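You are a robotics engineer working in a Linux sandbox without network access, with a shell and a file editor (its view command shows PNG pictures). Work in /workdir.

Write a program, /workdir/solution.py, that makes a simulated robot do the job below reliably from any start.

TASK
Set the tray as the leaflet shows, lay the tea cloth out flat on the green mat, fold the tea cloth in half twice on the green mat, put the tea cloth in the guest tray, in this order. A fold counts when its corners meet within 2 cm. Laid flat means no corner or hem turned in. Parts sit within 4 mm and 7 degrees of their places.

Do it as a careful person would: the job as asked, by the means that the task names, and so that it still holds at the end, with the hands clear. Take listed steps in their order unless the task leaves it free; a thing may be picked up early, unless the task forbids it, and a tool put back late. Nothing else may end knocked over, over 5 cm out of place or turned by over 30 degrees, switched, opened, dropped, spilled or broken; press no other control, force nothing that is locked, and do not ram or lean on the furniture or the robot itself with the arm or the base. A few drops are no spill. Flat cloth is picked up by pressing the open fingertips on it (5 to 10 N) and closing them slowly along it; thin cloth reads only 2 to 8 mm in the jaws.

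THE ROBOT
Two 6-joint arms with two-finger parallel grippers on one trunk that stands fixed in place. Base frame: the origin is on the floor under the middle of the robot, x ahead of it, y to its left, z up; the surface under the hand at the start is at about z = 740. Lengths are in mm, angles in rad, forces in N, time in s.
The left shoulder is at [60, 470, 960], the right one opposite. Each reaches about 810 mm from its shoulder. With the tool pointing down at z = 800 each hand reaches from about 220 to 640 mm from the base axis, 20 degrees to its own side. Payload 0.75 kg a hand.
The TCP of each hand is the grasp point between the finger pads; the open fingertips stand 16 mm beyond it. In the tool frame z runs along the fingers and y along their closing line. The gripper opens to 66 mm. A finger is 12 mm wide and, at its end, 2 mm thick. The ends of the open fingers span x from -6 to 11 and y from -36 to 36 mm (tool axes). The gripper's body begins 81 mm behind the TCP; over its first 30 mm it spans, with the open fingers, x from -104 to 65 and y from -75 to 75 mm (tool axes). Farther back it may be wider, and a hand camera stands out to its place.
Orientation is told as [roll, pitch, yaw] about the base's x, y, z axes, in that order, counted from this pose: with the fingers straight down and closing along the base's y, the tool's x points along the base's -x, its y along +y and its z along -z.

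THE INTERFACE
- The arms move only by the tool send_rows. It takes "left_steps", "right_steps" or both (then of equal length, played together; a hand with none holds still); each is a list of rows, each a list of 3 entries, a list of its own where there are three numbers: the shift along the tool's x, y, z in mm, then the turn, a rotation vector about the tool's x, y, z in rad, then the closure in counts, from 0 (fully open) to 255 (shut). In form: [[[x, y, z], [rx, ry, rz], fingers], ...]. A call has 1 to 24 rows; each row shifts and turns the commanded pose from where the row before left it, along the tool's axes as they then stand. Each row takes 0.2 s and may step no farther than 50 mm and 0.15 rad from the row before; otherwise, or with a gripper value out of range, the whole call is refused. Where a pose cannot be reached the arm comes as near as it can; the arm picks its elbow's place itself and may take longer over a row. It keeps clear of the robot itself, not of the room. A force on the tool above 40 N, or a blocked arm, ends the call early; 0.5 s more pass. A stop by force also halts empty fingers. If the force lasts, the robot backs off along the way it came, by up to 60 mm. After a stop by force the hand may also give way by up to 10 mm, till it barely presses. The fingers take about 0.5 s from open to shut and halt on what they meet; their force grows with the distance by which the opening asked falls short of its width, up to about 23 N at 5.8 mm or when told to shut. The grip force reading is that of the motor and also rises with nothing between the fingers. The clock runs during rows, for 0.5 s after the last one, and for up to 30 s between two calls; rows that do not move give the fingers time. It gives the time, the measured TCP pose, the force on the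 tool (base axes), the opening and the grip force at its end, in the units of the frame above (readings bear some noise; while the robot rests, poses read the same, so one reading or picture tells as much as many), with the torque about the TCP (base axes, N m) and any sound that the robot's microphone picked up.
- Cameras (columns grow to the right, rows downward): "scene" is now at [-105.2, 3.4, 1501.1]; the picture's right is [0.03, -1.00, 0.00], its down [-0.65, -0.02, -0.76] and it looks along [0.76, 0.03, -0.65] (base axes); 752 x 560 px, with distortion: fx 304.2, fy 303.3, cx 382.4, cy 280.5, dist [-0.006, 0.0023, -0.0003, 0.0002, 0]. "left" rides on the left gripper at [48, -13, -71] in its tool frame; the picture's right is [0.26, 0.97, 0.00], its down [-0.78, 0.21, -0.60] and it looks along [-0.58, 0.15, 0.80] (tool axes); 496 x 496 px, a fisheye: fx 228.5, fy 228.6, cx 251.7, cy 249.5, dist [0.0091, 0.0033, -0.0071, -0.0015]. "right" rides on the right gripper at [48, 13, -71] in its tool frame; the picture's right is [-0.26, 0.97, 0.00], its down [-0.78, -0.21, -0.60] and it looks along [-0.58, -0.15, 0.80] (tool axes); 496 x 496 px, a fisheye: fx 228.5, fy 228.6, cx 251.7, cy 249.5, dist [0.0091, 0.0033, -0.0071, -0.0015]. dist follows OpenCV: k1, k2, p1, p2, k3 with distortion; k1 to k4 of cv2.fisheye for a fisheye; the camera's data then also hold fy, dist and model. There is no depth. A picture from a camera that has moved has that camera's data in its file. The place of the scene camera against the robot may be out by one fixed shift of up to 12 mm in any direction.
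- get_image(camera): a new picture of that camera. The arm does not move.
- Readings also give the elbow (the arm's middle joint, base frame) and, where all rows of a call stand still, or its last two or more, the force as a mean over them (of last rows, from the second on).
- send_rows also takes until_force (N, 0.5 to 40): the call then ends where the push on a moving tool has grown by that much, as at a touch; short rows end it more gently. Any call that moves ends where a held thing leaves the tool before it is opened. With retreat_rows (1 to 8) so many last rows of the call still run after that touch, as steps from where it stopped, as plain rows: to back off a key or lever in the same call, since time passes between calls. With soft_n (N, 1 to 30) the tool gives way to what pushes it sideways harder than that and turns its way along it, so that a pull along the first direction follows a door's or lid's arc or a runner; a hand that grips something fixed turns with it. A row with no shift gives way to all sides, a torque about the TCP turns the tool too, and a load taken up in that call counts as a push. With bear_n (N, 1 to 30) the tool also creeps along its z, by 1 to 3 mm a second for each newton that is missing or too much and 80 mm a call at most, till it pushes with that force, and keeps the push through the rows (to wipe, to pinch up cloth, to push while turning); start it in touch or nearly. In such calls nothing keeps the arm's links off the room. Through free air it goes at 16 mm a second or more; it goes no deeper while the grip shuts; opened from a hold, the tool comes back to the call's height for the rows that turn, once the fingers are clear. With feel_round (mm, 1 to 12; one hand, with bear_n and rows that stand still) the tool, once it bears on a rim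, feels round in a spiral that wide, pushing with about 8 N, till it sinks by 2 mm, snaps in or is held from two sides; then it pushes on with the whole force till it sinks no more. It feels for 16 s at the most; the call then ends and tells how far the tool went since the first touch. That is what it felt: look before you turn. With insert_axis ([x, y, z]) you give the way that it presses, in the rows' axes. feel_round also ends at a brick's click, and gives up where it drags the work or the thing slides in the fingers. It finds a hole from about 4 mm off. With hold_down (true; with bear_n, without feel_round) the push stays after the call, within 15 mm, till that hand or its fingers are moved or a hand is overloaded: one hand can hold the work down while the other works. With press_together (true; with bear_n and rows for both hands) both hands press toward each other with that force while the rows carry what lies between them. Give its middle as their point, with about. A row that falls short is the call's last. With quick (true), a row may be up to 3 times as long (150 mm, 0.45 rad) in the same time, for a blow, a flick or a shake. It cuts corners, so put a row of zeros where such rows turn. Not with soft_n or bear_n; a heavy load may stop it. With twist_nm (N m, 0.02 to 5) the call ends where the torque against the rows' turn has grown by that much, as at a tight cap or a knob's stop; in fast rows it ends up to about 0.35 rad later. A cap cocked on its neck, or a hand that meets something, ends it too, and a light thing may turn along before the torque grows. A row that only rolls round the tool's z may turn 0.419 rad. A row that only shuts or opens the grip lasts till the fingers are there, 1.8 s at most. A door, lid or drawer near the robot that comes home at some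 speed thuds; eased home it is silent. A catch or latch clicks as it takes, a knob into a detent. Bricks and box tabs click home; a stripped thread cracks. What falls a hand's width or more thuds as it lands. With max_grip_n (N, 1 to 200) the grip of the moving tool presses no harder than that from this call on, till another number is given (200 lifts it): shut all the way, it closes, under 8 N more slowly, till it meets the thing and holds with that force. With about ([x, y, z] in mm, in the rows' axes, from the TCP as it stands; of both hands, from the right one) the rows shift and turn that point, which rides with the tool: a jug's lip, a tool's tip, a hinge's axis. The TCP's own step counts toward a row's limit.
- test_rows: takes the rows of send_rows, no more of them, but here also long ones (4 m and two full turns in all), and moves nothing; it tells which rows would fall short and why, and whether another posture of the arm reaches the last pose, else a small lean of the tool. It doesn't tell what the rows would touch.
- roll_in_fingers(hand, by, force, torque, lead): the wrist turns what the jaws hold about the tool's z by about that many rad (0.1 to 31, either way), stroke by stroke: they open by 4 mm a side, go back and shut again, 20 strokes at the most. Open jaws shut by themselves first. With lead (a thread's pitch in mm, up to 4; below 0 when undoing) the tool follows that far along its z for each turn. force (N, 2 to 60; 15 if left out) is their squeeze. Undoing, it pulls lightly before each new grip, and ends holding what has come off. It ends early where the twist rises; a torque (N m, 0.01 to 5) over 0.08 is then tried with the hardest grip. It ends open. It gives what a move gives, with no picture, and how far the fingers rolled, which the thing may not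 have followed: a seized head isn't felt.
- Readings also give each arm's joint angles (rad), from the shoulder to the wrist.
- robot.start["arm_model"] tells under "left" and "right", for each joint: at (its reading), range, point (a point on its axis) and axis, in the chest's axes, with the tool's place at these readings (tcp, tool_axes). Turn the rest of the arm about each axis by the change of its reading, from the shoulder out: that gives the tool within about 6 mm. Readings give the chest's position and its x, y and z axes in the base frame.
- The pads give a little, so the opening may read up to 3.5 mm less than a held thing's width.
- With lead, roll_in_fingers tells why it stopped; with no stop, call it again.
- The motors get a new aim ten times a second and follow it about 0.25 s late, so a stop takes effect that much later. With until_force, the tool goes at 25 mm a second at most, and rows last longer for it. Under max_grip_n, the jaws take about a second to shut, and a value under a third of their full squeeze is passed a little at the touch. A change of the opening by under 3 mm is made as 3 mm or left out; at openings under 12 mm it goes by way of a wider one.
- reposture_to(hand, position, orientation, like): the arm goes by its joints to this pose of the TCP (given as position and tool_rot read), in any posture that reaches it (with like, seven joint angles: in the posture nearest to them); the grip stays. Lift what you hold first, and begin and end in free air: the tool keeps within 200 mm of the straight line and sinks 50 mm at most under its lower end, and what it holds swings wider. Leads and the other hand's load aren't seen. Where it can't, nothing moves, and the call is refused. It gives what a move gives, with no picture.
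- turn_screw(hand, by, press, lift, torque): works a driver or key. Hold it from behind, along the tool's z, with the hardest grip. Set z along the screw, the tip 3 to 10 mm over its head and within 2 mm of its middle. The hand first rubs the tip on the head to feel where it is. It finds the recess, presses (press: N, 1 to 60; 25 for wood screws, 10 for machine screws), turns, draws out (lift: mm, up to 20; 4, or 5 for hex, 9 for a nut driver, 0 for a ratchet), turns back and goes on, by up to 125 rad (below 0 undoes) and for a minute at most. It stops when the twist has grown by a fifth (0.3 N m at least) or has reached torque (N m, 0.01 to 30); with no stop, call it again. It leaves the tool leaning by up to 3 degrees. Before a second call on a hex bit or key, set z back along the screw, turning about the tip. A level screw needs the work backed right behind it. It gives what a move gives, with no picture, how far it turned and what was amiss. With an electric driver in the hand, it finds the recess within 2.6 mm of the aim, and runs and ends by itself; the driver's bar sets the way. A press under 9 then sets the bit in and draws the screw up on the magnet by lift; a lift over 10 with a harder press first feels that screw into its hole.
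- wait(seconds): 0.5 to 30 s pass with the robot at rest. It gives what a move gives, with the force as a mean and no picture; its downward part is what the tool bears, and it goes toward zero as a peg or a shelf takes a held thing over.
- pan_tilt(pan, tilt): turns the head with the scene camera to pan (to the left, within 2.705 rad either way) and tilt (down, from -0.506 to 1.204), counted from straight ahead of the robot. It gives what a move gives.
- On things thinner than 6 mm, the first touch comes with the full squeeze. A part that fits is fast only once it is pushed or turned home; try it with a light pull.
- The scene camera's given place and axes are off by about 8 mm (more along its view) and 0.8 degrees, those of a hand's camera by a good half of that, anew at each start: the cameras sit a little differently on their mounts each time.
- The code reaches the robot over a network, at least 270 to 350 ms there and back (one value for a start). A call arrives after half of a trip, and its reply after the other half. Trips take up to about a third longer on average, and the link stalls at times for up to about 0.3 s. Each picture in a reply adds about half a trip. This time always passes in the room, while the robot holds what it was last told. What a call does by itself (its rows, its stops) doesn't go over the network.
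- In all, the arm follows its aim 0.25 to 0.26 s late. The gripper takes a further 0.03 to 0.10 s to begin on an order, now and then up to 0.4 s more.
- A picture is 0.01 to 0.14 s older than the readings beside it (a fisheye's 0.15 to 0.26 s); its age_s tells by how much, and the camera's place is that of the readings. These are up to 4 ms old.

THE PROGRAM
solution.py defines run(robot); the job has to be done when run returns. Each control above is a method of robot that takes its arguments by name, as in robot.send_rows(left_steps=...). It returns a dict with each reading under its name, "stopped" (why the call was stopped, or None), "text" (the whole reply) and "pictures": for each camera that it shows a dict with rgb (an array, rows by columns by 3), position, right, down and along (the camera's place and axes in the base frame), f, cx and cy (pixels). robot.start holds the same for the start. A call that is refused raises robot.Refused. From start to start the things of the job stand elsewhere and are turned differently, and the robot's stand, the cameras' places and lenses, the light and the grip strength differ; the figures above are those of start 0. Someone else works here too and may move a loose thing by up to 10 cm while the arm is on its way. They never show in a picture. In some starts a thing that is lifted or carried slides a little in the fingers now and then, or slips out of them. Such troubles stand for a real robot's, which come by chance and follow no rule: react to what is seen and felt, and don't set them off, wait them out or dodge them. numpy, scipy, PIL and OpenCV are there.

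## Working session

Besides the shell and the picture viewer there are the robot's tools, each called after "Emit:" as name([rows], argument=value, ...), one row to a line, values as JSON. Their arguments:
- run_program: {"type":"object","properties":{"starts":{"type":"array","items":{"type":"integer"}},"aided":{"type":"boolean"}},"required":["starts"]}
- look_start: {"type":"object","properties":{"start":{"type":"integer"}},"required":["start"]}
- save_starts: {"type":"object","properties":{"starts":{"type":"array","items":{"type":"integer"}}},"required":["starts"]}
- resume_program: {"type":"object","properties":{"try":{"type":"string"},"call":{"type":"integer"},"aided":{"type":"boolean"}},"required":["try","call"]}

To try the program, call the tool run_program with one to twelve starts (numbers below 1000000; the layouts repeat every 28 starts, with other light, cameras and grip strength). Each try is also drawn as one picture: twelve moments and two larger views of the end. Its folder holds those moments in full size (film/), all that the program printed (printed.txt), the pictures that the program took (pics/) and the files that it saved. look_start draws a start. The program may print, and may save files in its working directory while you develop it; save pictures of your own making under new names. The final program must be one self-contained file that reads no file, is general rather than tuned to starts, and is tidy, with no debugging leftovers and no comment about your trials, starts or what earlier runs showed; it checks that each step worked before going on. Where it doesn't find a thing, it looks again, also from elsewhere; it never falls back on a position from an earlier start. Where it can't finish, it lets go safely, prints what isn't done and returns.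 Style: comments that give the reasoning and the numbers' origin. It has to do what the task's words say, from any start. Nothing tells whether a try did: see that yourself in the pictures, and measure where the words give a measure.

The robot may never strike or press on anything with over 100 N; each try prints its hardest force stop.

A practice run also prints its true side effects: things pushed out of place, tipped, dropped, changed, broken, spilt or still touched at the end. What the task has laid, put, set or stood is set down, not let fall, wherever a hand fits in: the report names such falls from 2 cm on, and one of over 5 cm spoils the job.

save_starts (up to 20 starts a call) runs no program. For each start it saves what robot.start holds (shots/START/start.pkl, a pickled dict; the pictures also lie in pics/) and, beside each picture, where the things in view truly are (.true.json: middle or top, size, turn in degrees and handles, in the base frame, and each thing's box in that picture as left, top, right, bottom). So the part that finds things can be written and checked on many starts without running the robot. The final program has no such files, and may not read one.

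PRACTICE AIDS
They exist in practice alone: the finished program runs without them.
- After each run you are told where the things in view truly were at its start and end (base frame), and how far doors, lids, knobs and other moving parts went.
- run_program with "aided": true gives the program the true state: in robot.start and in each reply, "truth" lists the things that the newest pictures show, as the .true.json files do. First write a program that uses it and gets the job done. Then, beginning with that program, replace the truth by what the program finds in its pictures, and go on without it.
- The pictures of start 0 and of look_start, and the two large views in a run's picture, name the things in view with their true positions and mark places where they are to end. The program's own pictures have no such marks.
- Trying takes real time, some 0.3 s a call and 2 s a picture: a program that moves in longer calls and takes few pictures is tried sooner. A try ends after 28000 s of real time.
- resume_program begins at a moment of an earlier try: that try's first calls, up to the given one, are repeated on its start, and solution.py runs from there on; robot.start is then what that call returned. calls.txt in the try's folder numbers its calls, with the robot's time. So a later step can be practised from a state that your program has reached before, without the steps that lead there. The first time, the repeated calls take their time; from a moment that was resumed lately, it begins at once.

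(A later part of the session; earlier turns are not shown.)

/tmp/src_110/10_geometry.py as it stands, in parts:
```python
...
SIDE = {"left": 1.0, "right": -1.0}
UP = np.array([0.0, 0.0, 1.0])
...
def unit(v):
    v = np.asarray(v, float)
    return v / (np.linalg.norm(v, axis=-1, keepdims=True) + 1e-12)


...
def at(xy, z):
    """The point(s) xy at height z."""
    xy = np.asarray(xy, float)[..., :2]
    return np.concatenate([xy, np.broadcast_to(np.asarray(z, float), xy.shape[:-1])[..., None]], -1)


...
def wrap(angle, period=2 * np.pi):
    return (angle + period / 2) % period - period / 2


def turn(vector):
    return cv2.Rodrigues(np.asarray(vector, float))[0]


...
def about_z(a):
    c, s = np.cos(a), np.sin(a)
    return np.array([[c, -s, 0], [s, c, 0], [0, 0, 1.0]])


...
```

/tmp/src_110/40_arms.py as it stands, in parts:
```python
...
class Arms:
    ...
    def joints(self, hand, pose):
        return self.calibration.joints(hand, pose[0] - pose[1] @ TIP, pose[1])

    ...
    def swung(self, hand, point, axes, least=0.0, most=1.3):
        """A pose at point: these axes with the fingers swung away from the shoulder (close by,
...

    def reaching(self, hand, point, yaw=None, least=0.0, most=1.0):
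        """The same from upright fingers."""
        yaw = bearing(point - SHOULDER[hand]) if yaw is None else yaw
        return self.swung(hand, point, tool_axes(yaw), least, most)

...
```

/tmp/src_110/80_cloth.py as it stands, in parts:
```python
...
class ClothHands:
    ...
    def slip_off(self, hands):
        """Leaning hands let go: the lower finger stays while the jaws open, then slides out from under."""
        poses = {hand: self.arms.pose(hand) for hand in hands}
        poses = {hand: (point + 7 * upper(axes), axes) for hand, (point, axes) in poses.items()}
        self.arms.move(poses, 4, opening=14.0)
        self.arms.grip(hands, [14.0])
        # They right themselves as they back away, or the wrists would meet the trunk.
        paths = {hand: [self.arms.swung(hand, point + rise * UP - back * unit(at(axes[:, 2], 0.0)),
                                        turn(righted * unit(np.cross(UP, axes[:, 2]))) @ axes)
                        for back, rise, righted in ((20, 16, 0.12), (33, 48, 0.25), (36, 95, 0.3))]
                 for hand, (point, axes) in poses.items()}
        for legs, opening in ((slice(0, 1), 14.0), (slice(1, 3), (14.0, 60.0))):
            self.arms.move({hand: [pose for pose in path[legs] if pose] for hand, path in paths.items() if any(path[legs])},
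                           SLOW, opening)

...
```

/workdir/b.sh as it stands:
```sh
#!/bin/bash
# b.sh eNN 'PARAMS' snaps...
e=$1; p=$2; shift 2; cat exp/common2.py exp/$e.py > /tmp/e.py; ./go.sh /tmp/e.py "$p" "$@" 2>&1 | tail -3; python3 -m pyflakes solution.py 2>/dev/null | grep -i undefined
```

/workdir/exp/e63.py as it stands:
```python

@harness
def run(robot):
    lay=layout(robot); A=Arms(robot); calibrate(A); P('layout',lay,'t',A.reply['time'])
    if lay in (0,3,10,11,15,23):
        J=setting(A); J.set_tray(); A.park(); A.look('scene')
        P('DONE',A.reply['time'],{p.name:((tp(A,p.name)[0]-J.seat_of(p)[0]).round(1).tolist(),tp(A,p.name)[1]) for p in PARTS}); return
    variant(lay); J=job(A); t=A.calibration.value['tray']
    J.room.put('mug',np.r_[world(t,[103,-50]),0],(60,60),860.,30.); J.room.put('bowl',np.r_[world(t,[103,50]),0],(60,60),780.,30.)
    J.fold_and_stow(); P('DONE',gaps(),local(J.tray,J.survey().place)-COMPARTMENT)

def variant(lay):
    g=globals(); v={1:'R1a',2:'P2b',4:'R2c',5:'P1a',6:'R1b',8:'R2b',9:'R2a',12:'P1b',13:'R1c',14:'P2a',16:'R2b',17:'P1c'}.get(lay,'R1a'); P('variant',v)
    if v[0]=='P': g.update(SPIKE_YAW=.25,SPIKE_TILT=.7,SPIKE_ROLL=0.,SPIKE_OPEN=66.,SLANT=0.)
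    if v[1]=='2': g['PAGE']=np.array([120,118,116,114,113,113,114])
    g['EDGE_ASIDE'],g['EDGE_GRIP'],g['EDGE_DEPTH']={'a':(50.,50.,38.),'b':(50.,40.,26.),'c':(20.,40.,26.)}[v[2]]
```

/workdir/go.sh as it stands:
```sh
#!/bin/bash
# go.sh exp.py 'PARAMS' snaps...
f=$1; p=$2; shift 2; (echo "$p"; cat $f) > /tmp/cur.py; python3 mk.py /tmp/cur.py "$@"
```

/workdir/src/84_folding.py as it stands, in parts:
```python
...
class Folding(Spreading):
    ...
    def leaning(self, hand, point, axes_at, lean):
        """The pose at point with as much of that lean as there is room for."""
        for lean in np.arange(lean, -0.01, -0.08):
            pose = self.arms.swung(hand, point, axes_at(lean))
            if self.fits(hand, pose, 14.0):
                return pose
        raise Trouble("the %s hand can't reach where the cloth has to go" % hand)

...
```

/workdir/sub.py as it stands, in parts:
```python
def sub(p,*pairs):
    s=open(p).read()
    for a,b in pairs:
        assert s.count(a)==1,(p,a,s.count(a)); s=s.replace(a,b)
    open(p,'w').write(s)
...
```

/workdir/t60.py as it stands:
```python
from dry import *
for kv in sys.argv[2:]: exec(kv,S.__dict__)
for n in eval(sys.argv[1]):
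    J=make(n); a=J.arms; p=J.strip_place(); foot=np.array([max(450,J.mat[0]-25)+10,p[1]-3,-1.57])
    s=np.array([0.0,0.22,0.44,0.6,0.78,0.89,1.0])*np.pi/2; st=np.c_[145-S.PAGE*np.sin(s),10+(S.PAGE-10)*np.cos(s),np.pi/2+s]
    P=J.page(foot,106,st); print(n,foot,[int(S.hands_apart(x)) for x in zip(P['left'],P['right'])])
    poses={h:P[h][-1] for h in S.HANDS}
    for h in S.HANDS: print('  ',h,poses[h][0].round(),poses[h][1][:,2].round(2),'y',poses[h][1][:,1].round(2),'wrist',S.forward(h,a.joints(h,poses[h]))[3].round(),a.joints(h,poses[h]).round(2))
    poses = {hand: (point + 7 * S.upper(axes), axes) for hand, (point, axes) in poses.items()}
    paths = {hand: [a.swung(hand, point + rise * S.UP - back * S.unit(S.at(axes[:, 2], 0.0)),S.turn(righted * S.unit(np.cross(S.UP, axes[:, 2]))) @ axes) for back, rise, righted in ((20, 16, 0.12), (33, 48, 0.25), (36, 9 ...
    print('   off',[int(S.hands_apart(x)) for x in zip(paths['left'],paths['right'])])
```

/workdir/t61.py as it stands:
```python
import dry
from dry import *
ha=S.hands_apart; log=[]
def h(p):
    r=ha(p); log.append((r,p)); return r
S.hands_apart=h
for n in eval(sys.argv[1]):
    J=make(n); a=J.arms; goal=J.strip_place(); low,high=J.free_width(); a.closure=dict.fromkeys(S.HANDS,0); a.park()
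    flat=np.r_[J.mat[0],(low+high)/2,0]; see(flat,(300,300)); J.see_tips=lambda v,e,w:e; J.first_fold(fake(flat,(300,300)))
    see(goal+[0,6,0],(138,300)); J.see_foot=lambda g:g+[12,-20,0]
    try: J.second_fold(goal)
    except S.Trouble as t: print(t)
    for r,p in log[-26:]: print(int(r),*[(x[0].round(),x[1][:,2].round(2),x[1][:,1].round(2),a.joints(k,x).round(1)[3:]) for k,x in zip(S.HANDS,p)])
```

```bash
cd /workdir && sed -i 's/^ha=S/dry.f=1; dry.tray=2\nha=S/' t61.py && python3 t61.py '(9,)' | grep -v "left'" | sed 's/array//g'
```

```text
the hands would touch each other
-10 (([427., -21., 819.]), ([-0.05, -0.48, -0.88]), ([ 0.96,  0.21, -0.16]), ([-0.5,  0.9,  0.7])) (([ 468., -159.,  832.]), ([-0.28,  0.11, -0.95]), ([-0.96,  0.02,  0.28]), ([ 0.3,  1.5, -1. ]))
-1 (([427., -20., 820.]), ([-0.05, -0.47, -0.88]), ([ 0.99,  0.11, -0.11]), ([-0.5,  0.9,  0.8])) (([ 468., -159.,  832.]), ([-0.28,  0.11, -0.95]), ([-0.96,  0.02,  0.28]), ([ 0.3,  1.5, -1. ]))
8 (([428., -20., 821.]), ([-0.05, -0.47, -0.88]), ([ 1.  ,  0.01, -0.07]), ([-0.5,  1. ,  0.9])) (([ 468., -159.,  833.]), ([-0.28,  0.11, -0.95]), ([-0.96,  0.02,  0.28]), ([ 0.3,  1.5, -1. ]))
17 (([428., -19., 821.]), ([-0.05, -0.46, -0.89]), ([ 1.  , -0.08, -0.02]), ([-0.4,  1. ,  1. ])) (([ 468., -159.,  834.]), ([-0.28,  0.11, -0.95]), ([-0.96,  0.02,  0.28]), ([ 0.3,  1.5, -1. ]))
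26 (([429., -19., 822.]), ([-0.06, -0.45, -0.89]), ([ 0.98, -0.18,  0.03]), ([-0.4,  1. ,  1.1])) (([ 468., -159.,  834.]), ([-0.28,  0.11, -0.95]), ([-0.96,  0.02,  0.28]), ([ 0.3,  1.5, -1. ]))
27 (([429., -19., 823.]), ([-0.06, -0.45, -0.89]), ([ 0.96, -0.28,  0.08]), ([-0.4,  1. ,  1.3])) (([ 468., -160.,  835.]), ([-0.28,  0.11, -0.96]), ([-0.96,  0.02,  0.28]), ([ 0.3,  1.5, -1. ]))
21 (([430., -18., 823.]), ([-0.06, -0.44, -0.9 ]), ([ 0.92, -0.37,  0.12]), ([-0.4,  1. ,  1.4])) (([ 468., -160.,  836.]), ([-0.28,  0.11, -0.96]), ([-0.96,  0.02,  0.28]), ([ 0.3,  1.5, -1. ]))
16 (([430., -18., 824.]), ([-0.06, -0.44, -0.9 ]), ([ 0.87, -0.46,  0.16]), ([-0.4,  1. ,  1.5])) (([ 468., -160.,  836.]), ([-0.28,  0.11, -0.96]), ([-0.96,  0.02,  0.28]), ([ 0.3,  1.5, -1. ]))
11 (([431., -17., 825.]), ([-0.06, -0.43, -0.9 ]), ([ 0.81, -0.54,  0.2 ]), ([-0.4,  1. ,  1.6])) (([ 468., -160.,  837.]), ([-0.27,  0.11, -0.96]), ([-0.96,  0.02,  0.28]), ([ 0.3,  1.5, -1. ]))
10 (([432., -17., 826.]), ([-0.06, -0.42, -0.9 ]), ([ 0.75, -0.62,  0.24]), ([-0.4,  1. ,  1.7])) (([ 468., -160.,  838.]), ([-0.27,  0.11, -0.96]), ([-0.96,  0.02,  0.28]), ([ 0.3,  1.5, -1. ]))
13 (([432., -17., 826.]), ([-0.06, -0.42, -0.91]), ([ 0.67, -0.69,  0.27]), ([-0.4,  1. ,  1.8])) (([ 468., -160.,  838.]), ([-0.27,  0.1 , -0.96]), ([-0.96,  0.02,  0.28]), ([ 0.2,  1.5, -1. ]))
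15 (([433., -16., 827.]), ([-0.06, -0.41, -0.91]), ([ 0.58, -0.76,  0.3 ]), ([-0.4,  1.1,  1.9])) (([ 468., -160.,  839.]), ([-0.27,  0.1 , -0.96]), ([-0.96,  0.02,  0.28]), ([ 0.2,  1.5, -1. ]))
16 (([433., -16., 828.]), ([-0.07, -0.4 , -0.91]), ([ 0.49, -0.81,  0.32]), ([-0.4,  1.1,  2. ])) (([ 468., -160.,  840.]), ([-0.27,  0.1 , -0.96]), ([-0.96,  0.02,  0.28]), ([ 0.2,  1.5, -1. ]))
16 (([434., -15., 829.]), ([-0.07, -0.39, -0.92]), ([ 0.39, -0.85,  0.34]), ([-0.4,  1.1,  2.1])) (([ 468., -160.,  840.]), ([-0.27,  0.1 , -0.96]), ([-0.96,  0.02,  0.27]), ([ 0.2,  1.5, -1. ]))
15 (([434., -15., 830.]), ([-0.07, -0.39, -0.92]), ([ 0.29, -0.89,  0.35]), ([-0.4,  1.1,  2.2])) (([ 468., -160.,  841.]), ([-0.27,  0.1 , -0.96]), ([-0.96,  0.02,  0.27]), ([ 0.2,  1.5, -1. ]))
13 (([435., -15., 831.]), ([-0.07, -0.38, -0.92]), ([ 0.19, -0.91,  0.36]), ([-0.4,  1.1,  2.3])) (([ 468., -160.,  842.]), ([-0.27,  0.1 , -0.96]), ([-0.96,  0.02,  0.27]), ([ 0.2,  1.5, -1. ]))
11 (([435., -14., 831.]), ([-0.07, -0.37, -0.93]), ([ 0.08, -0.93,  0.37]), ([-0.3,  1.1,  2.4])) (([ 468., -160.,  842.]), ([-0.27,  0.1 , -0.96]), ([-0.96,  0.02,  0.27]), ([ 0.2,  1.5, -1. ]))
10 (([435., -14., 832.]), ([-0.07, -0.37, -0.93]), ([-0.03, -0.93,  0.37]), ([-0.3,  1.1,  2.5])) (([ 469., -160.,  843.]), ([-0.27,  0.1 , -0.96]), ([-0.96,  0.02,  0.27]), ([ 0.2,  1.5, -1. ]))
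16 (([436., -13., 833.]), ([-0.07, -0.36, -0.93]), ([-0.14, -0.92,  0.37]), ([-0.3,  1.1,  2.6])) (([ 469., -160.,  844.]), ([-0.27,  0.1 , -0.96]), ([-0.96,  0.02,  0.27]), ([ 0.2,  1.5, -1. ]))
24 (([436., -13., 834.]), ([-0.07, -0.35, -0.93]), ([-0.24, -0.9 ,  0.36]), ([-0.3,  1.1,  2.7])) (([ 469., -160.,  844.]), ([-0.27,  0.1 , -0.96]), ([-0.96,  0.02,  0.27]), ([ 0.2,  1.5, -1. ]))
31 (([436., -12., 835.]), ([-0.07, -0.34, -0.94]), ([-0.35, -0.87,  0.35]), ([-0.3,  1.2,  2.8])) (([ 469., -160.,  845.]), ([-0.27,  0.1 , -0.96]), ([-0.96,  0.02,  0.27]), ([ 0.2,  1.5, -1. ]))
29 (([437., -11., 836.]), ([-0.07, -0.34, -0.94]), ([-0.45, -0.83,  0.33]), ([-0.3,  1.2,  2.9])) (([ 469., -160.,  846.]), ([-0.27,  0.1 , -0.96]), ([-0.96,  0.02,  0.27]), ([ 0.2,  1.5, -1. ]))
27 (([437., -11., 839.]), ([-0.08, -0.32, -0.95]), ([-0.44, -0.84,  0.32]), ([-0.3,  1.2,  2.9])) (([ 469., -160.,  848.]), ([-0.26,  0.1 , -0.96]), ([-0.96,  0.02,  0.27]), ([ 0.2,  1.5, -1. ]))
24 (([437., -11., 841.]), ([-0.1 , -0.3 , -0.95]), ([-0.44, -0.85,  0.31]), ([-0.3,  1.3,  2.8])) (([ 469., -160.,  851.]), ([-0.26,  0.1 , -0.96]), ([-0.96,  0.02,  0.26]), ([ 0.2,  1.5, -1. ]))
22 (([437., -11., 843.]), ([-0.1 , -0.28, -0.95]), ([-0.43, -0.85,  0.3 ]), ([-0.3,  1.3,  2.8])) (([ 469., -160.,  853.]), ([-0.26,  0.1 , -0.96]), ([-0.96,  0.02,  0.26]), ([ 0.2,  1.5, -1. ]))
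21 (([437., -11., 843.]), ([-0.11, -0.28, -0.95]), ([-0.43, -0.85,  0.3 ]), ([-0.3,  1.3,  2.8])) (([ 469., -160.,  853.]), ([-0.26,  0.1 , -0.96]), ([-0.96,  0.02,  0.26]), ([ 0.2,  1.5, -1. ]))
```

```bash
cd /workdir && python3 - <<'E'
from sub import *
sub('src/40_arms.py',('''    def reaching(self, hand''','''    def unwound(self, hand, point, axes, wrist):
        """The same, rolled about the fingers as far as keeps the last joint, now near `wrist`, off its stop."""
        for roll in np.arange(0, 1.3, 0.1):
            pose = self.swung(hand, point, axes @ about_z(-np.sign(wrist) * roll))
            if pose and abs(wrist + wrap(self.joints(hand, pose)[5] - wrist)) < 2.7:
                return pose
        return None

    def reaching(self, hand'''))
sub('src/80_cloth.py',('''[self.arms.swung(hand, point + rise * UP - back * unit(at(axes[:, 2], 0.0)),
                                        turn(righted * unit(np.cross(UP, axes[:, 2]))) @ axes)''','''[self.arms.unwound(hand, point + rise * UP - back * unit(at(axes[:, 2], 0.0)),
                                          turn(righted * unit(np.cross(UP, axes[:, 2]))) @ axes, self.arms.q[hand][5])'''))
sub('src/84_folding.py',('''            pose = self.arms.swung(hand, point, axes_at(lean))
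''','''            pose = self.arms.unwound(hand, point, axes_at(lean), -SIDE[hand])
'''))
E
(python3 dry.py '(1,2,9,15,23,7,25)' | grep -v "left'" | cut -c1-250) 2>&1; python3 dry.py '(1,2,9,14)' 'SPIKE_YAW=.25;SPIKE_TILT=.7;SPIKE_ROLL=0.;SPIKE_OPEN=66.;SLANT=0.;EDGE_GRIP=40.;EDGE_DEPTH=26.' | grep -v "left'" | cut -c1-250; python3 t60.py '(1,23)' | grep -v "left'"
```

```text
1 [465. -70.] 400 -100.0 [[[-0.0, -0.66], [-0.55, 0.17]], [[0.01, 0.01], [-0.02, -0.2]]]
2 [415.  80.] 310 -60.0 [[[-0.0, -0.66], [-0.5, 0.23]], [[0.01, 0.0], [0.01, -0.19]]]
9 [465.  30.] 394 -88.0 [[[-0.0, -0.66], [-0.51, 0.2]], [[0.01, 0.01], [-0.01, -0.2]]]
15 [ 415. -120.] 400 -100.0 [[[-0.0, -0.66], [-0.55, 0.17]], [[0.01, 0.01], [-0.02, -0.2]]]
23 [ 415. -170.] 346 -130.0 [[[0.01, -0.55], [-0.6, 0.12]], [[0.01, 0.01], [-0.01, -0.2]]]
7 [515. -70.] 400 -100.0 [[[0.01, -0.68], [-0.44, 0.24]], [[0.01, 0.01], [-0.02, -0.2]]]
25 [ 415. -120.] 374 -106.0 [[[-0.01, -0.6], [-0.56, 0.16]], [[0.01, 0.01], [-0.02, -0.2]]]
1 [465. -70.] 400 -100.0 [[[-0.0, -0.66], [-0.51, 0.13]], [[0.01, 0.01], [-0.02, -0.2]]]
2 [415.  80.] 310 -60.0 [("there is no room to grip the hems' corners", ['f2:37', 'second_fold:2333', 'take_corners:2283'])]
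9 [465.  30.] 394 -88.0 [[[-0.01, -0.66], [-0.5, 0.15]], [[0.01, 0.0], [-0.01, -0.2]]]
14 [465. -70.] 400 -100.0 [[[-0.0, -0.66], [-0.51, 0.13]], [[0.01, 0.01], [-0.02, -0.2]]]
1 [ 460.   -103.     -1.57] [45, 37, 32, 29, 24, 19, 29]
   left [438. -54. 750.] [ 0.   -0.67 -0.75] y [-0.56 -0.62  0.55] wrist [436.  90. 910.] [-0.79  0.99  1.16 -0.9   0.63 -2.69]
   right [ 438. -160.  750.] [-0.55  0.16 -0.82] y [-0.83  0.    0.56] wrist [ 560. -192.  927.] [ 0.51  1.1   0.86  0.43  1.63 -1.06]
   off [38, 47, 52]
23 [ 460.   -133.     -1.57] [45, 37, 32, 29, 14, 17, 21]
   left [438. -84. 750.] [ 0.01 -0.56 -0.83] y [-0.84 -0.45  0.29] wrist [434.  38. 928.] [-0.86  1.1   0.87 -0.53  0.77 -2.7 ]
   right [ 438. -190.  750.] [-0.59  0.12 -0.8 ] y [-0.8   0.03  0.6 ] wrist [ 567. -215.  923.] [ 0.47  1.09  0.9   0.4   1.67 -1.07]
   off [32, 46, 52]
```

```bash
cd /workdir && sed -i "s/2:'P2b'/2:'R2b'/; s/8:'R2b'/8:'P2b'/" exp/e63.py && ./b.sh e63 'LIMIT=620;PICS=("shut",)'; cp -r src /tmp/src_111; python3 -c "
import ast;ast.parse(open('solution.py').read())"; grep -n "^LIMIT\|PICS=" solution.py
```

```text
2602:OLD=False; CLOSE=(); STOP=True; PICS=('under','shut')
2610:LIMIT=620;PICS=("shut",)
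```

Emit:
run_program(starts=[85,86,88,89,90,92,93,96,97,98,100,101], aided=true)

```text
start 85: the program ran to its end; ended at 653 s after 267 calls; force stops 0; side effects: none; picture: runs/111_start85/film.png
truly, at the start (base frame, mm): drip bowl middle [536.0, 141.0, 755.0], turned -33.0 degrees; tea mug middle [731.0, 277.0, 777.0], turned 37.0 degrees; tea infuser middle [546.0, 336.0, 764.0], turned -108.0 degrees; mug lid middle [690.0, 407.0, 754.0], turned 83.0 degrees; tea cloth middle [384.0, 236.0, 760.0], its own corners [[303.0, 311.0, 750.0], [321.0, 142.0, 749.0], [455.0, 152.0, 745.0], [458.0, 329.0, 745.0]], 32% lying open; green mat top [465.0, -70.0, 740.0], turned -90.0 degrees; tray top [413.0, -400.0, 746.0], turned -90.0 degrees; bamboo basket middle [386.0, 236.0, 755.0], turned -86.0 degrees
truly, at the end (base frame, mm): drip bowl middle [536.0, 141.0, 755.0], turned -33.0 degrees; tea mug middle [731.0, 277.0, 777.0], turned 37.0 degrees; tea infuser middle [546.0, 336.0, 764.0], turned -108.0 degrees; mug lid middle [690.0, 407.0, 754.0], turned 83.0 degrees; tea cloth middle [446.0, -48.0, 747.0], its own corners [[316.0, -176.0, 761.0], [503.0, -157.0, 741.0], [527.0, 54.0, 741.0], [333.0, 72.0, 752.0]], 70% lying open; green mat top [465.0, -70.0, 740.0], turned -90.0 degrees; tray top [413.0, -400.0, 746.0], turned -90.0 degrees; guest tray middle [460.0, -400.0, 748.0], turned -180.0 degrees

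start 86: the program ran to its end; ended at 565 s after 236 calls; force stops 0; side effects: none; picture: runs/111_start86/film.png
truly, at the start (base frame, mm): drip bowl middle [573.0, 312.0, 755.0], turned -35.0 degrees; tea mug middle [638.0, 443.0, 777.0], turned 71.0 degrees; tea infuser middle [713.0, 342.0, 764.0], turned 13.0 degrees; mug lid middle [548.0, 469.0, 754.0], turned -72.0 degrees; tea cloth middle [367.0, 293.0, 760.0], its own corners [[287.0, 369.0, 750.0], [302.0, 200.0, 749.0], [437.0, 208.0, 745.0], [442.0, 386.0, 745.0]], 32% lying open; green mat top [415.0, 80.0, 740.0], turned -90.0 degrees; tray top [363.0, -250.0, 746.0], turned -90.0 degrees; bamboo basket middle [368.0, 293.0, 755.0], turned -87.0 degrees; guest tray middle [410.0, -250.0, 748.0], turned 180.0 degrees; guest tray leaflet middle [696.0, 19.0, 873.0], turned -83.0 degrees
truly, at the end (base frame, mm): drip bowl middle [573.0, 312.0, 755.0], turned -35.0 degrees; tea mug middle [638.0, 443.0, 777.0], turned 71.0 degrees; tea infuser middle [713.0, 342.0, 764.0], turned 13.0 degrees; mug lid middle [548.0, 469.0, 754.0], turned -72.0 degrees; tea cloth middle [338.0, -251.0, 752.0], its own corners [[403.0, -177.0, 753.0], [382.0, -165.0, 749.0], [405.0, -172.0, 751.0], [397.0, -169.0, 747.0]], 27% lying open; green mat top [415.0, 80.0, 740.0], turned -90.0 degrees; tray top [363.0, -250.0, 746.0], turned -90.0 degrees; red tin middle [360.0, -920.0, 750.0], turned -90.0 degrees; bamboo basket middle [366.0, 316.0, 755.0], turned -87.0 degrees; tea cake middle [480.0, -930.0, 750.0], turned -90.0 degrees

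start 88: the program ran to its end; ended at 643 s after 251 calls; force stops 0; side effects: none; picture: runs/111_start88/film.png
truly, at the start (base frame, mm): drip bowl middle [659.0, 155.0, 755.0], turned 97.0 degrees; tea mug middle [549.0, 311.0, 777.0], turned -140.0 degrees; tea infuser middle [487.0, 432.0, 764.0], turned -38.0 degrees; mug lid middle [682.0, 267.0, 754.0], turned -170.0 degrees; tea cloth middle [384.0, 255.0, 760.0], its own corners [[316.0, 343.0, 750.0], [305.0, 174.0, 749.0], [439.0, 161.0, 745.0], [472.0, 335.0, 745.0]], 32% lying open; green mat top [465.0, -70.0, 740.0], turned -90.0 degrees; tray top [413.0, -400.0, 746.0], turned -90.0 degrees; bamboo basket middle [385.0, 256.0, 755.0], turned -96.0 degrees
truly, at the end (base frame, mm): drip bowl middle [659.0, 155.0, 755.0], turned 97.0 degrees; tea mug middle [549.0, 311.0, 777.0], turned -140.0 degrees; tea infuser middle [487.0, 432.0, 764.0], turned -38.0 degrees; mug lid middle [682.0, 267.0, 754.0], turned -170.0 degrees; tea cloth middle [492.0, -64.0, 745.0], its own corners [[599.0, 89.0, 751.0], [615.0, -188.0, 741.0], [360.0, -200.0, 743.0], [380.0, -54.0, 743.0]], 66% lying open; green mat top [465.0, -70.0, 740.0], turned -90.0 degrees; tray top [413.0, -400.0, 746.0], turned -90.0 degrees; guest tray middle [460.0, -400.0, 748.0], turned -180.0 degrees

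start 89: the program ran to its end; ended at 18 s after 13 calls; force stops 0; side effects: none; picture: runs/111_start89/film.png
truly, at the start (base frame, mm): drip bowl middle [585.0, 190.0, 755.0], turned -100.0 degrees; tea mug middle [694.0, 234.0, 777.0], turned 73.0 degrees; tea infuser middle [677.0, 322.0, 764.0], turned 81.0 degrees; mug lid middle [451.0, 430.0, 754.0], turned 91.0 degrees; tea cloth middle [373.0, 207.0, 760.0], its own corners [[292.0, 282.0, 750.0], [309.0, 113.0, 749.0], [443.0, 122.0, 745.0], [447.0, 300.0, 745.0]], 32% lying open; green mat top [465.0, -70.0, 740.0], turned -90.0 degrees; tray top [413.0, -400.0, 746.0], turned -90.0 degrees; bamboo basket middle [374.0, 207.0, 755.0], turned -87.0 degrees; guest tray middle [460.0, -400.0, 748.0], turned 180.0 degrees
truly, at the end (base frame, mm): drip bowl middle [585.0, 190.0, 755.0], turned -100.0 degrees; tea mug middle [694.0, 234.0, 777.0], turned 73.0 degrees; tea infuser middle [677.0, 322.0, 764.0], turned 81.0 degrees; mug lid middle [451.0, 430.0, 754.0], turned 91.0 degrees; tea cloth middle [373.0, 207.0, 760.0], its own corners [[292.0, 282.0, 750.0], [309.0, 113.0, 749.0], [443.0, 122.0, 745.0], [447.0, 300.0, 745.0]], 32% lying open; green mat top [465.0, -70.0, 740.0], turned -90.0 degrees; tray top [413.0, -400.0, 746.0], turned -90.0 degrees; guest tray middle [460.0, -400.0, 748.0], turned 180.0 degrees

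start 90: the program ran to its end; ended at 675 s after 264 calls; force stops 0; side effects: none; picture: runs/111_start90/film.png
truly, at the start (base frame, mm): drip bowl middle [599.0, 381.0, 755.0], turned -79.0 degrees; tea mug middle [684.0, 438.0, 777.0], turned -30.0 degrees; tea infuser middle [620.0, 255.0, 764.0], turned -86.0 degrees; mug lid middle [545.0, 245.0, 754.0], turned 177.0 degrees; tea cloth middle [382.0, 272.0, 760.0], its own corners [[328.0, 369.0, 750.0], [292.0, 203.0, 749.0], [423.0, 171.0, 745.0], [481.0, 338.0, 745.0]], 32% lying open; green mat top [465.0, 30.0, 740.0], turned -90.0 degrees; tray top [413.0, -300.0, 746.0], turned -90.0 degrees; bamboo basket middle [383.0, 272.0, 755.0], turned -105.0 degrees; guest tray middle [460.0, -300.0, 748.0], turned 180.0 degrees
truly, at the end (base frame, mm): drip bowl middle [599.0, 381.0, 755.0], turned -79.0 degrees; tea mug middle [684.0, 438.0, 777.0], turned -30.0 degrees; tea infuser middle [620.0, 255.0, 764.0], turned -86.0 degrees; mug lid middle [545.0, 245.0, 754.0], turned 177.0 degrees; tea cloth middle [407.0, -11.0, 746.0], its own corners [[323.0, 147.0, 748.0], [288.0, -75.0, 741.0], [502.0, -109.0, 742.0], [567.0, 89.0, 741.0]], 72% lying open; green mat top [465.0, 30.0, 740.0], turned -90.0 degrees; tray top [413.0, -300.0, 746.0], turned -90.0 degrees; red tin middle [410.0, -970.0, 750.0], turned -90.0 degrees; bamboo basket middle [391.0, 299.0, 755.0], turned -103.0 degrees

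start 92: the program ran to its end; ended at 687 s after 286 calls; force stops 0; side effects: none; picture: runs/111_start92/film.png
truly, at the start (base frame, mm): drip bowl middle [688.0, 400.0, 755.0], turned 149.0 degrees; tea mug middle [639.0, 197.0, 777.0], turned -136.0 degrees; tea infuser middle [722.0, 298.0, 764.0], turned -75.0 degrees; mug lid middle [509.0, 395.0, 754.0], turned -118.0 degrees; tea cloth middle [381.0, 159.0, 760.0], its own corners [[287.0, 217.0, 750.0], [337.0, 55.0, 749.0], [467.0, 91.0, 745.0], [435.0, 265.0, 745.0]], 32% lying open; green mat top [465.0, -70.0, 740.0], turned -90.0 degrees; tray top [413.0, -400.0, 746.0], turned -90.0 degrees; bamboo basket middle [382.0, 160.0, 755.0], turned -75.0 degrees; guest tray middle [460.0, -400.0, 748.0], turned 180.0 degrees
truly, at the end (base frame, mm): drip bowl middle [688.0, 400.0, 755.0], turned 149.0 degrees; tea mug middle [639.0, 197.0, 777.0], turned -136.0 degrees; tea infuser middle [722.0, 298.0, 764.0], turned -75.0 degrees; mug lid middle [509.0, 395.0, 754.0], turned -118.0 degrees; tea cloth middle [553.0, -128.0, 749.0], its own corners [[605.0, 36.0, 747.0], [395.0, -87.0, 741.0], [622.0, -278.0, 741.0], [640.0, -202.0, 748.0]], 50% lying open; green mat top [465.0, -70.0, 740.0], turned -90.0 degrees; tray top [413.0, -400.0, 746.0], turned -90.0 degrees; guest tray middle [460.0, -400.0, 748.0], turned 180.0 degrees

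start 93: the program ran to its end; ended at 638 s after 258 calls; force stops 0; side effects: none; picture: runs/111_start93/film.png
truly, at the start (base frame, mm): drip bowl middle [527.0, 368.0, 755.0], turned 4.0 degrees; tea mug middle [691.0, 249.0, 777.0], turned 165.0 degrees; tea infuser middle [640.0, 360.0, 764.0], turned 148.0 degrees; mug lid middle [521.0, 492.0, 754.0], turned 139.0 degrees; tea cloth middle [377.0, 328.0, 760.0], its own corners [[296.0, 403.0, 750.0], [313.0, 234.0, 749.0], [448.0, 244.0, 745.0], [450.0, 422.0, 745.0]], 33% lying open; green mat top [465.0, 30.0, 740.0], turned -90.0 degrees; tray top [413.0, -300.0, 746.0], turned -90.0 degrees; bamboo basket middle [378.0, 328.0, 755.0], turned -86.0 degrees; guest tray middle [460.0, -300.0, 748.0], turned 180.0 degrees
truly, at the end (base frame, mm): drip bowl middle [527.0, 368.0, 755.0], turned 4.0 degrees; tea mug middle [691.0, 249.0, 777.0], turned 165.0 degrees; tea infuser middle [640.0, 360.0, 764.0], turned 148.0 degrees; mug lid middle [521.0, 492.0, 754.0], turned 139.0 degrees; tea cloth middle [451.0, 25.0, 742.0], its own corners [[597.0, 183.0, 741.0], [301.0, 173.0, 741.0], [311.0, -125.0, 741.0], [592.0, -106.0, 753.0]], 99% lying open; green mat top [465.0, 30.0, 740.0], turned -90.0 degrees; tray top [413.0, -300.0, 746.0], turned -90.0 degrees; bamboo basket middle [378.0, 328.0, 755.0], turned -86.0 degrees; red tin middle [410.0, -970.0, 750.0], turned -90.0 degrees

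start 96: the program ran to its end; ended at 644 s after 261 calls; force stops 0; side effects: none; picture: runs/111_start96/film.png
truly, at the start (base frame, mm): drip bowl middle [565.0, 144.0, 755.0], turned -19.0 degrees; tea mug middle [646.0, 233.0, 777.0], turned 179.0 degrees; tea infuser middle [653.0, 365.0, 764.0], turned 67.0 degrees; mug lid middle [535.0, 234.0, 754.0], turned 150.0 degrees; tea cloth middle [372.0, 201.0, 760.0], its own corners [[291.0, 276.0, 750.0], [309.0, 107.0, 749.0], [444.0, 118.0, 745.0], [445.0, 296.0, 745.0]], 32% lying open; green mat top [465.0, -70.0, 740.0], turned -90.0 degrees; tray top [413.0, -400.0, 746.0], turned -90.0 degrees; bamboo basket middle [373.0, 202.0, 755.0], turned -86.0 degrees; guest tray middle [460.0, -400.0, 748.0], turned -180.0 degrees
truly, at the end (base frame, mm): drip bowl middle [559.0, 155.0, 755.0], turned -21.0 degrees; tea mug middle [646.0, 233.0, 777.0], turned 179.0 degrees; tea infuser middle [653.0, 365.0, 764.0], turned 67.0 degrees; mug lid middle [535.0, 234.0, 754.0], turned 150.0 degrees; tea cloth middle [447.0, -75.0, 742.0], its own corners [[565.0, -246.0, 744.0], [625.0, 42.0, 742.0], [333.0, 84.0, 741.0], [317.0, -172.0, 741.0]], 95% lying open; green mat top [465.0, -70.0, 740.0], turned -90.0 degrees; tray top [413.0, -400.0, 746.0], turned -90.0 degrees; guest tray middle [460.0, -400.0, 748.0], turned -180.0 degrees

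start 97: the program ran to its end; ended at 474 s after 196 calls; force stops 0; side effects: none; picture: runs/111_start97/film.png
truly, at the start (base frame, mm): drip bowl middle [574.0, 241.0, 755.0], turned -98.0 degrees; tea mug middle [583.0, 157.0, 777.0], turned 78.0 degrees; tea infuser middle [700.0, 277.0, 764.0], turned 127.0 degrees; mug lid middle [551.0, 337.0, 754.0], turned -94.0 degrees; tea cloth middle [378.0, 234.0, 760.0], its own corners [[297.0, 309.0, 750.0], [314.0, 140.0, 749.0], [449.0, 150.0, 745.0], [452.0, 327.0, 745.0]], 32% lying open; green mat top [465.0, -70.0, 740.0], turned -90.0 degrees; tray top [413.0, -400.0, 746.0], turned -90.0 degrees; bamboo basket middle [379.0, 234.0, 755.0], turned -86.0 degrees; guest tray middle [460.0, -400.0, 748.0], turned 180.0 degrees
truly, at the end (base frame, mm): drip bowl middle [574.0, 241.0, 755.0], turned -98.0 degrees; tea mug middle [583.0, 157.0, 777.0], turned 78.0 degrees; tea infuser middle [700.0, 277.0, 764.0], turned 127.0 degrees; mug lid middle [551.0, 337.0, 754.0], turned -94.0 degrees; tea cloth middle [399.0, -398.0, 751.0], its own corners [[460.0, -308.0, 754.0], [458.0, -313.0, 747.0], [470.0, -335.0, 747.0], [452.0, -317.0, 754.0]], 28% lying open; green mat top [465.0, -70.0, 740.0], turned -90.0 degrees; tray top [413.0, -400.0, 746.0], turned -90.0 degrees; guest tray middle [460.0, -400.0, 748.0], turned -180.0 degrees

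start 98: the program ran to its end; ended at 624 s after 237 calls; force stops 0; side effects: none; picture: runs/111_start98/film.png
truly, at the start (base frame, mm): drip bowl middle [545.0, 394.0, 755.0], turned 175.0 degrees; tea mug middle [604.0, 204.0, 777.0], turned -75.0 degrees; tea infuser middle [726.0, 282.0, 764.0], turned 142.0 degrees; mug lid middle [609.0, 306.0, 754.0], turned -152.0 degrees; tea cloth middle [392.0, 307.0, 760.0], its own corners [[312.0, 383.0, 750.0], [327.0, 214.0, 749.0], [462.0, 222.0, 745.0], [467.0, 399.0, 745.0]], 32% lying open; green mat top [465.0, -70.0, 740.0], turned -90.0 degrees; tray top [413.0, -400.0, 746.0], turned -90.0 degrees; bamboo basket middle [393.0, 307.0, 755.0], turned -87.0 degrees; guest tray middle [460.0, -400.0, 748.0], turned -180.0 degrees
truly, at the end (base frame, mm): drip bowl middle [545.0, 394.0, 755.0], turned 175.0 degrees; tea mug middle [604.0, 204.0, 777.0], turned -75.0 degrees; tea infuser middle [726.0, 282.0, 764.0], turned 142.0 degrees; mug lid middle [609.0, 306.0, 754.0], turned -152.0 degrees; tea cloth middle [452.0, -27.0, 744.0], its own corners [[313.0, -181.0, 745.0], [306.0, 91.0, 741.0], [558.0, 48.0, 749.0], [606.0, -152.0, 741.0]], 86% lying open; green mat top [465.0, -70.0, 740.0], turned -90.0 degrees; tray top [413.0, -400.0, 746.0], turned -90.0 degrees; guest tray middle [460.0, -400.0, 748.0], turned -180.0 degrees; bamboo basket middle [393.0, 307.0, 755.0], turned -87.0 degrees

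start 100: the program ran to its end; ended at 672 s after 285 calls; force stops 0; side effects: none; picture: runs/111_start100/film.png
truly, at the start (base frame, mm): drip bowl middle [581.0, 385.0, 755.0], turned -160.0 degrees; tea mug middle [623.0, 260.0, 777.0], turned -115.0 degrees; tea infuser middle [754.0, 381.0, 764.0], turned 43.0 degrees; mug lid middle [689.0, 485.0, 754.0], turned 38.0 degrees; tea cloth middle [388.0, 286.0, 760.0], its own corners [[310.0, 364.0, 750.0], [322.0, 195.0, 749.0], [457.0, 200.0, 745.0], [465.0, 377.0, 745.0]], 32% lying open; green mat top [465.0, 30.0, 740.0], turned -90.0 degrees; tray top [413.0, -300.0, 746.0], turned -90.0 degrees; bamboo basket middle [390.0, 286.0, 755.0], turned -88.0 degrees; guest tray middle [460.0, -300.0, 748.0], turned 180.0 degrees
truly, at the end (base frame, mm): drip bowl middle [581.0, 385.0, 755.0], turned -160.0 degrees; tea mug middle [623.0, 260.0, 777.0], turned -115.0 degrees; tea infuser middle [754.0, 381.0, 764.0], turned 43.0 degrees; mug lid middle [689.0, 485.0, 754.0], turned 38.0 degrees; tea cloth middle [336.0, -90.0, 747.0], its own corners [[457.0, -179.0, 741.0], [448.0, -179.0, 741.0], [255.0, -147.0, 742.0], [363.0, -81.0, 756.0]], 37% lying open; green mat top [465.0, 30.0, 740.0], turned -90.0 degrees; tray top [413.0, -300.0, 746.0], turned -90.0 degrees; bamboo basket middle [388.0, 311.0, 755.0], turned -89.0 degrees; red tin middle [410.0, -970.0, 750.0], turned -90.0 degrees

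start 101: the program ran to its end; ended at 664 s after 249 calls; force stops 0; side effects: none; picture: runs/111_start101/film.png
truly, at the start (base frame, mm): drip bowl middle [535.0, 477.0, 755.0], turned 147.0 degrees; tea mug middle [664.0, 272.0, 777.0], turned 97.0 degrees; tea infuser middle [578.0, 272.0, 764.0], turned 132.0 degrees; mug lid middle [695.0, 392.0, 754.0], turned -105.0 degrees; tea cloth middle [386.0, 272.0, 760.0], its own corners [[329.0, 367.0, 750.0], [299.0, 200.0, 749.0], [431.0, 172.0, 745.0], [483.0, 342.0, 745.0]], 32% lying open; green mat top [465.0, -20.0, 740.0], turned -90.0 degrees; tray top [413.0, -350.0, 746.0], turned -90.0 degrees; bamboo basket middle [387.0, 272.0, 755.0], turned -102.0 degrees; guest tray middle [460.0, -350.0, 748.0], turned 180.0 degrees
truly, at the end (base frame, mm): drip bowl middle [535.0, 477.0, 755.0], turned 147.0 degrees; tea mug middle [664.0, 272.0, 777.0], turned 97.0 degrees; tea infuser middle [578.0, 272.0, 764.0], turned 132.0 degrees; mug lid middle [695.0, 392.0, 754.0], turned -105.0 degrees; tea cloth middle [450.0, -15.0, 742.0], its own corners [[594.0, 133.0, 745.0], [322.0, 122.0, 747.0], [315.0, -154.0, 749.0], [594.0, -162.0, 742.0]], 97% lying open; green mat top [465.0, -20.0, 740.0], turned -90.0 degrees; tray top [413.0, -350.0, 746.0], turned -90.0 degrees; guest tray middle [460.0, -350.0, 748.0], turned 180.0 degrees
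```

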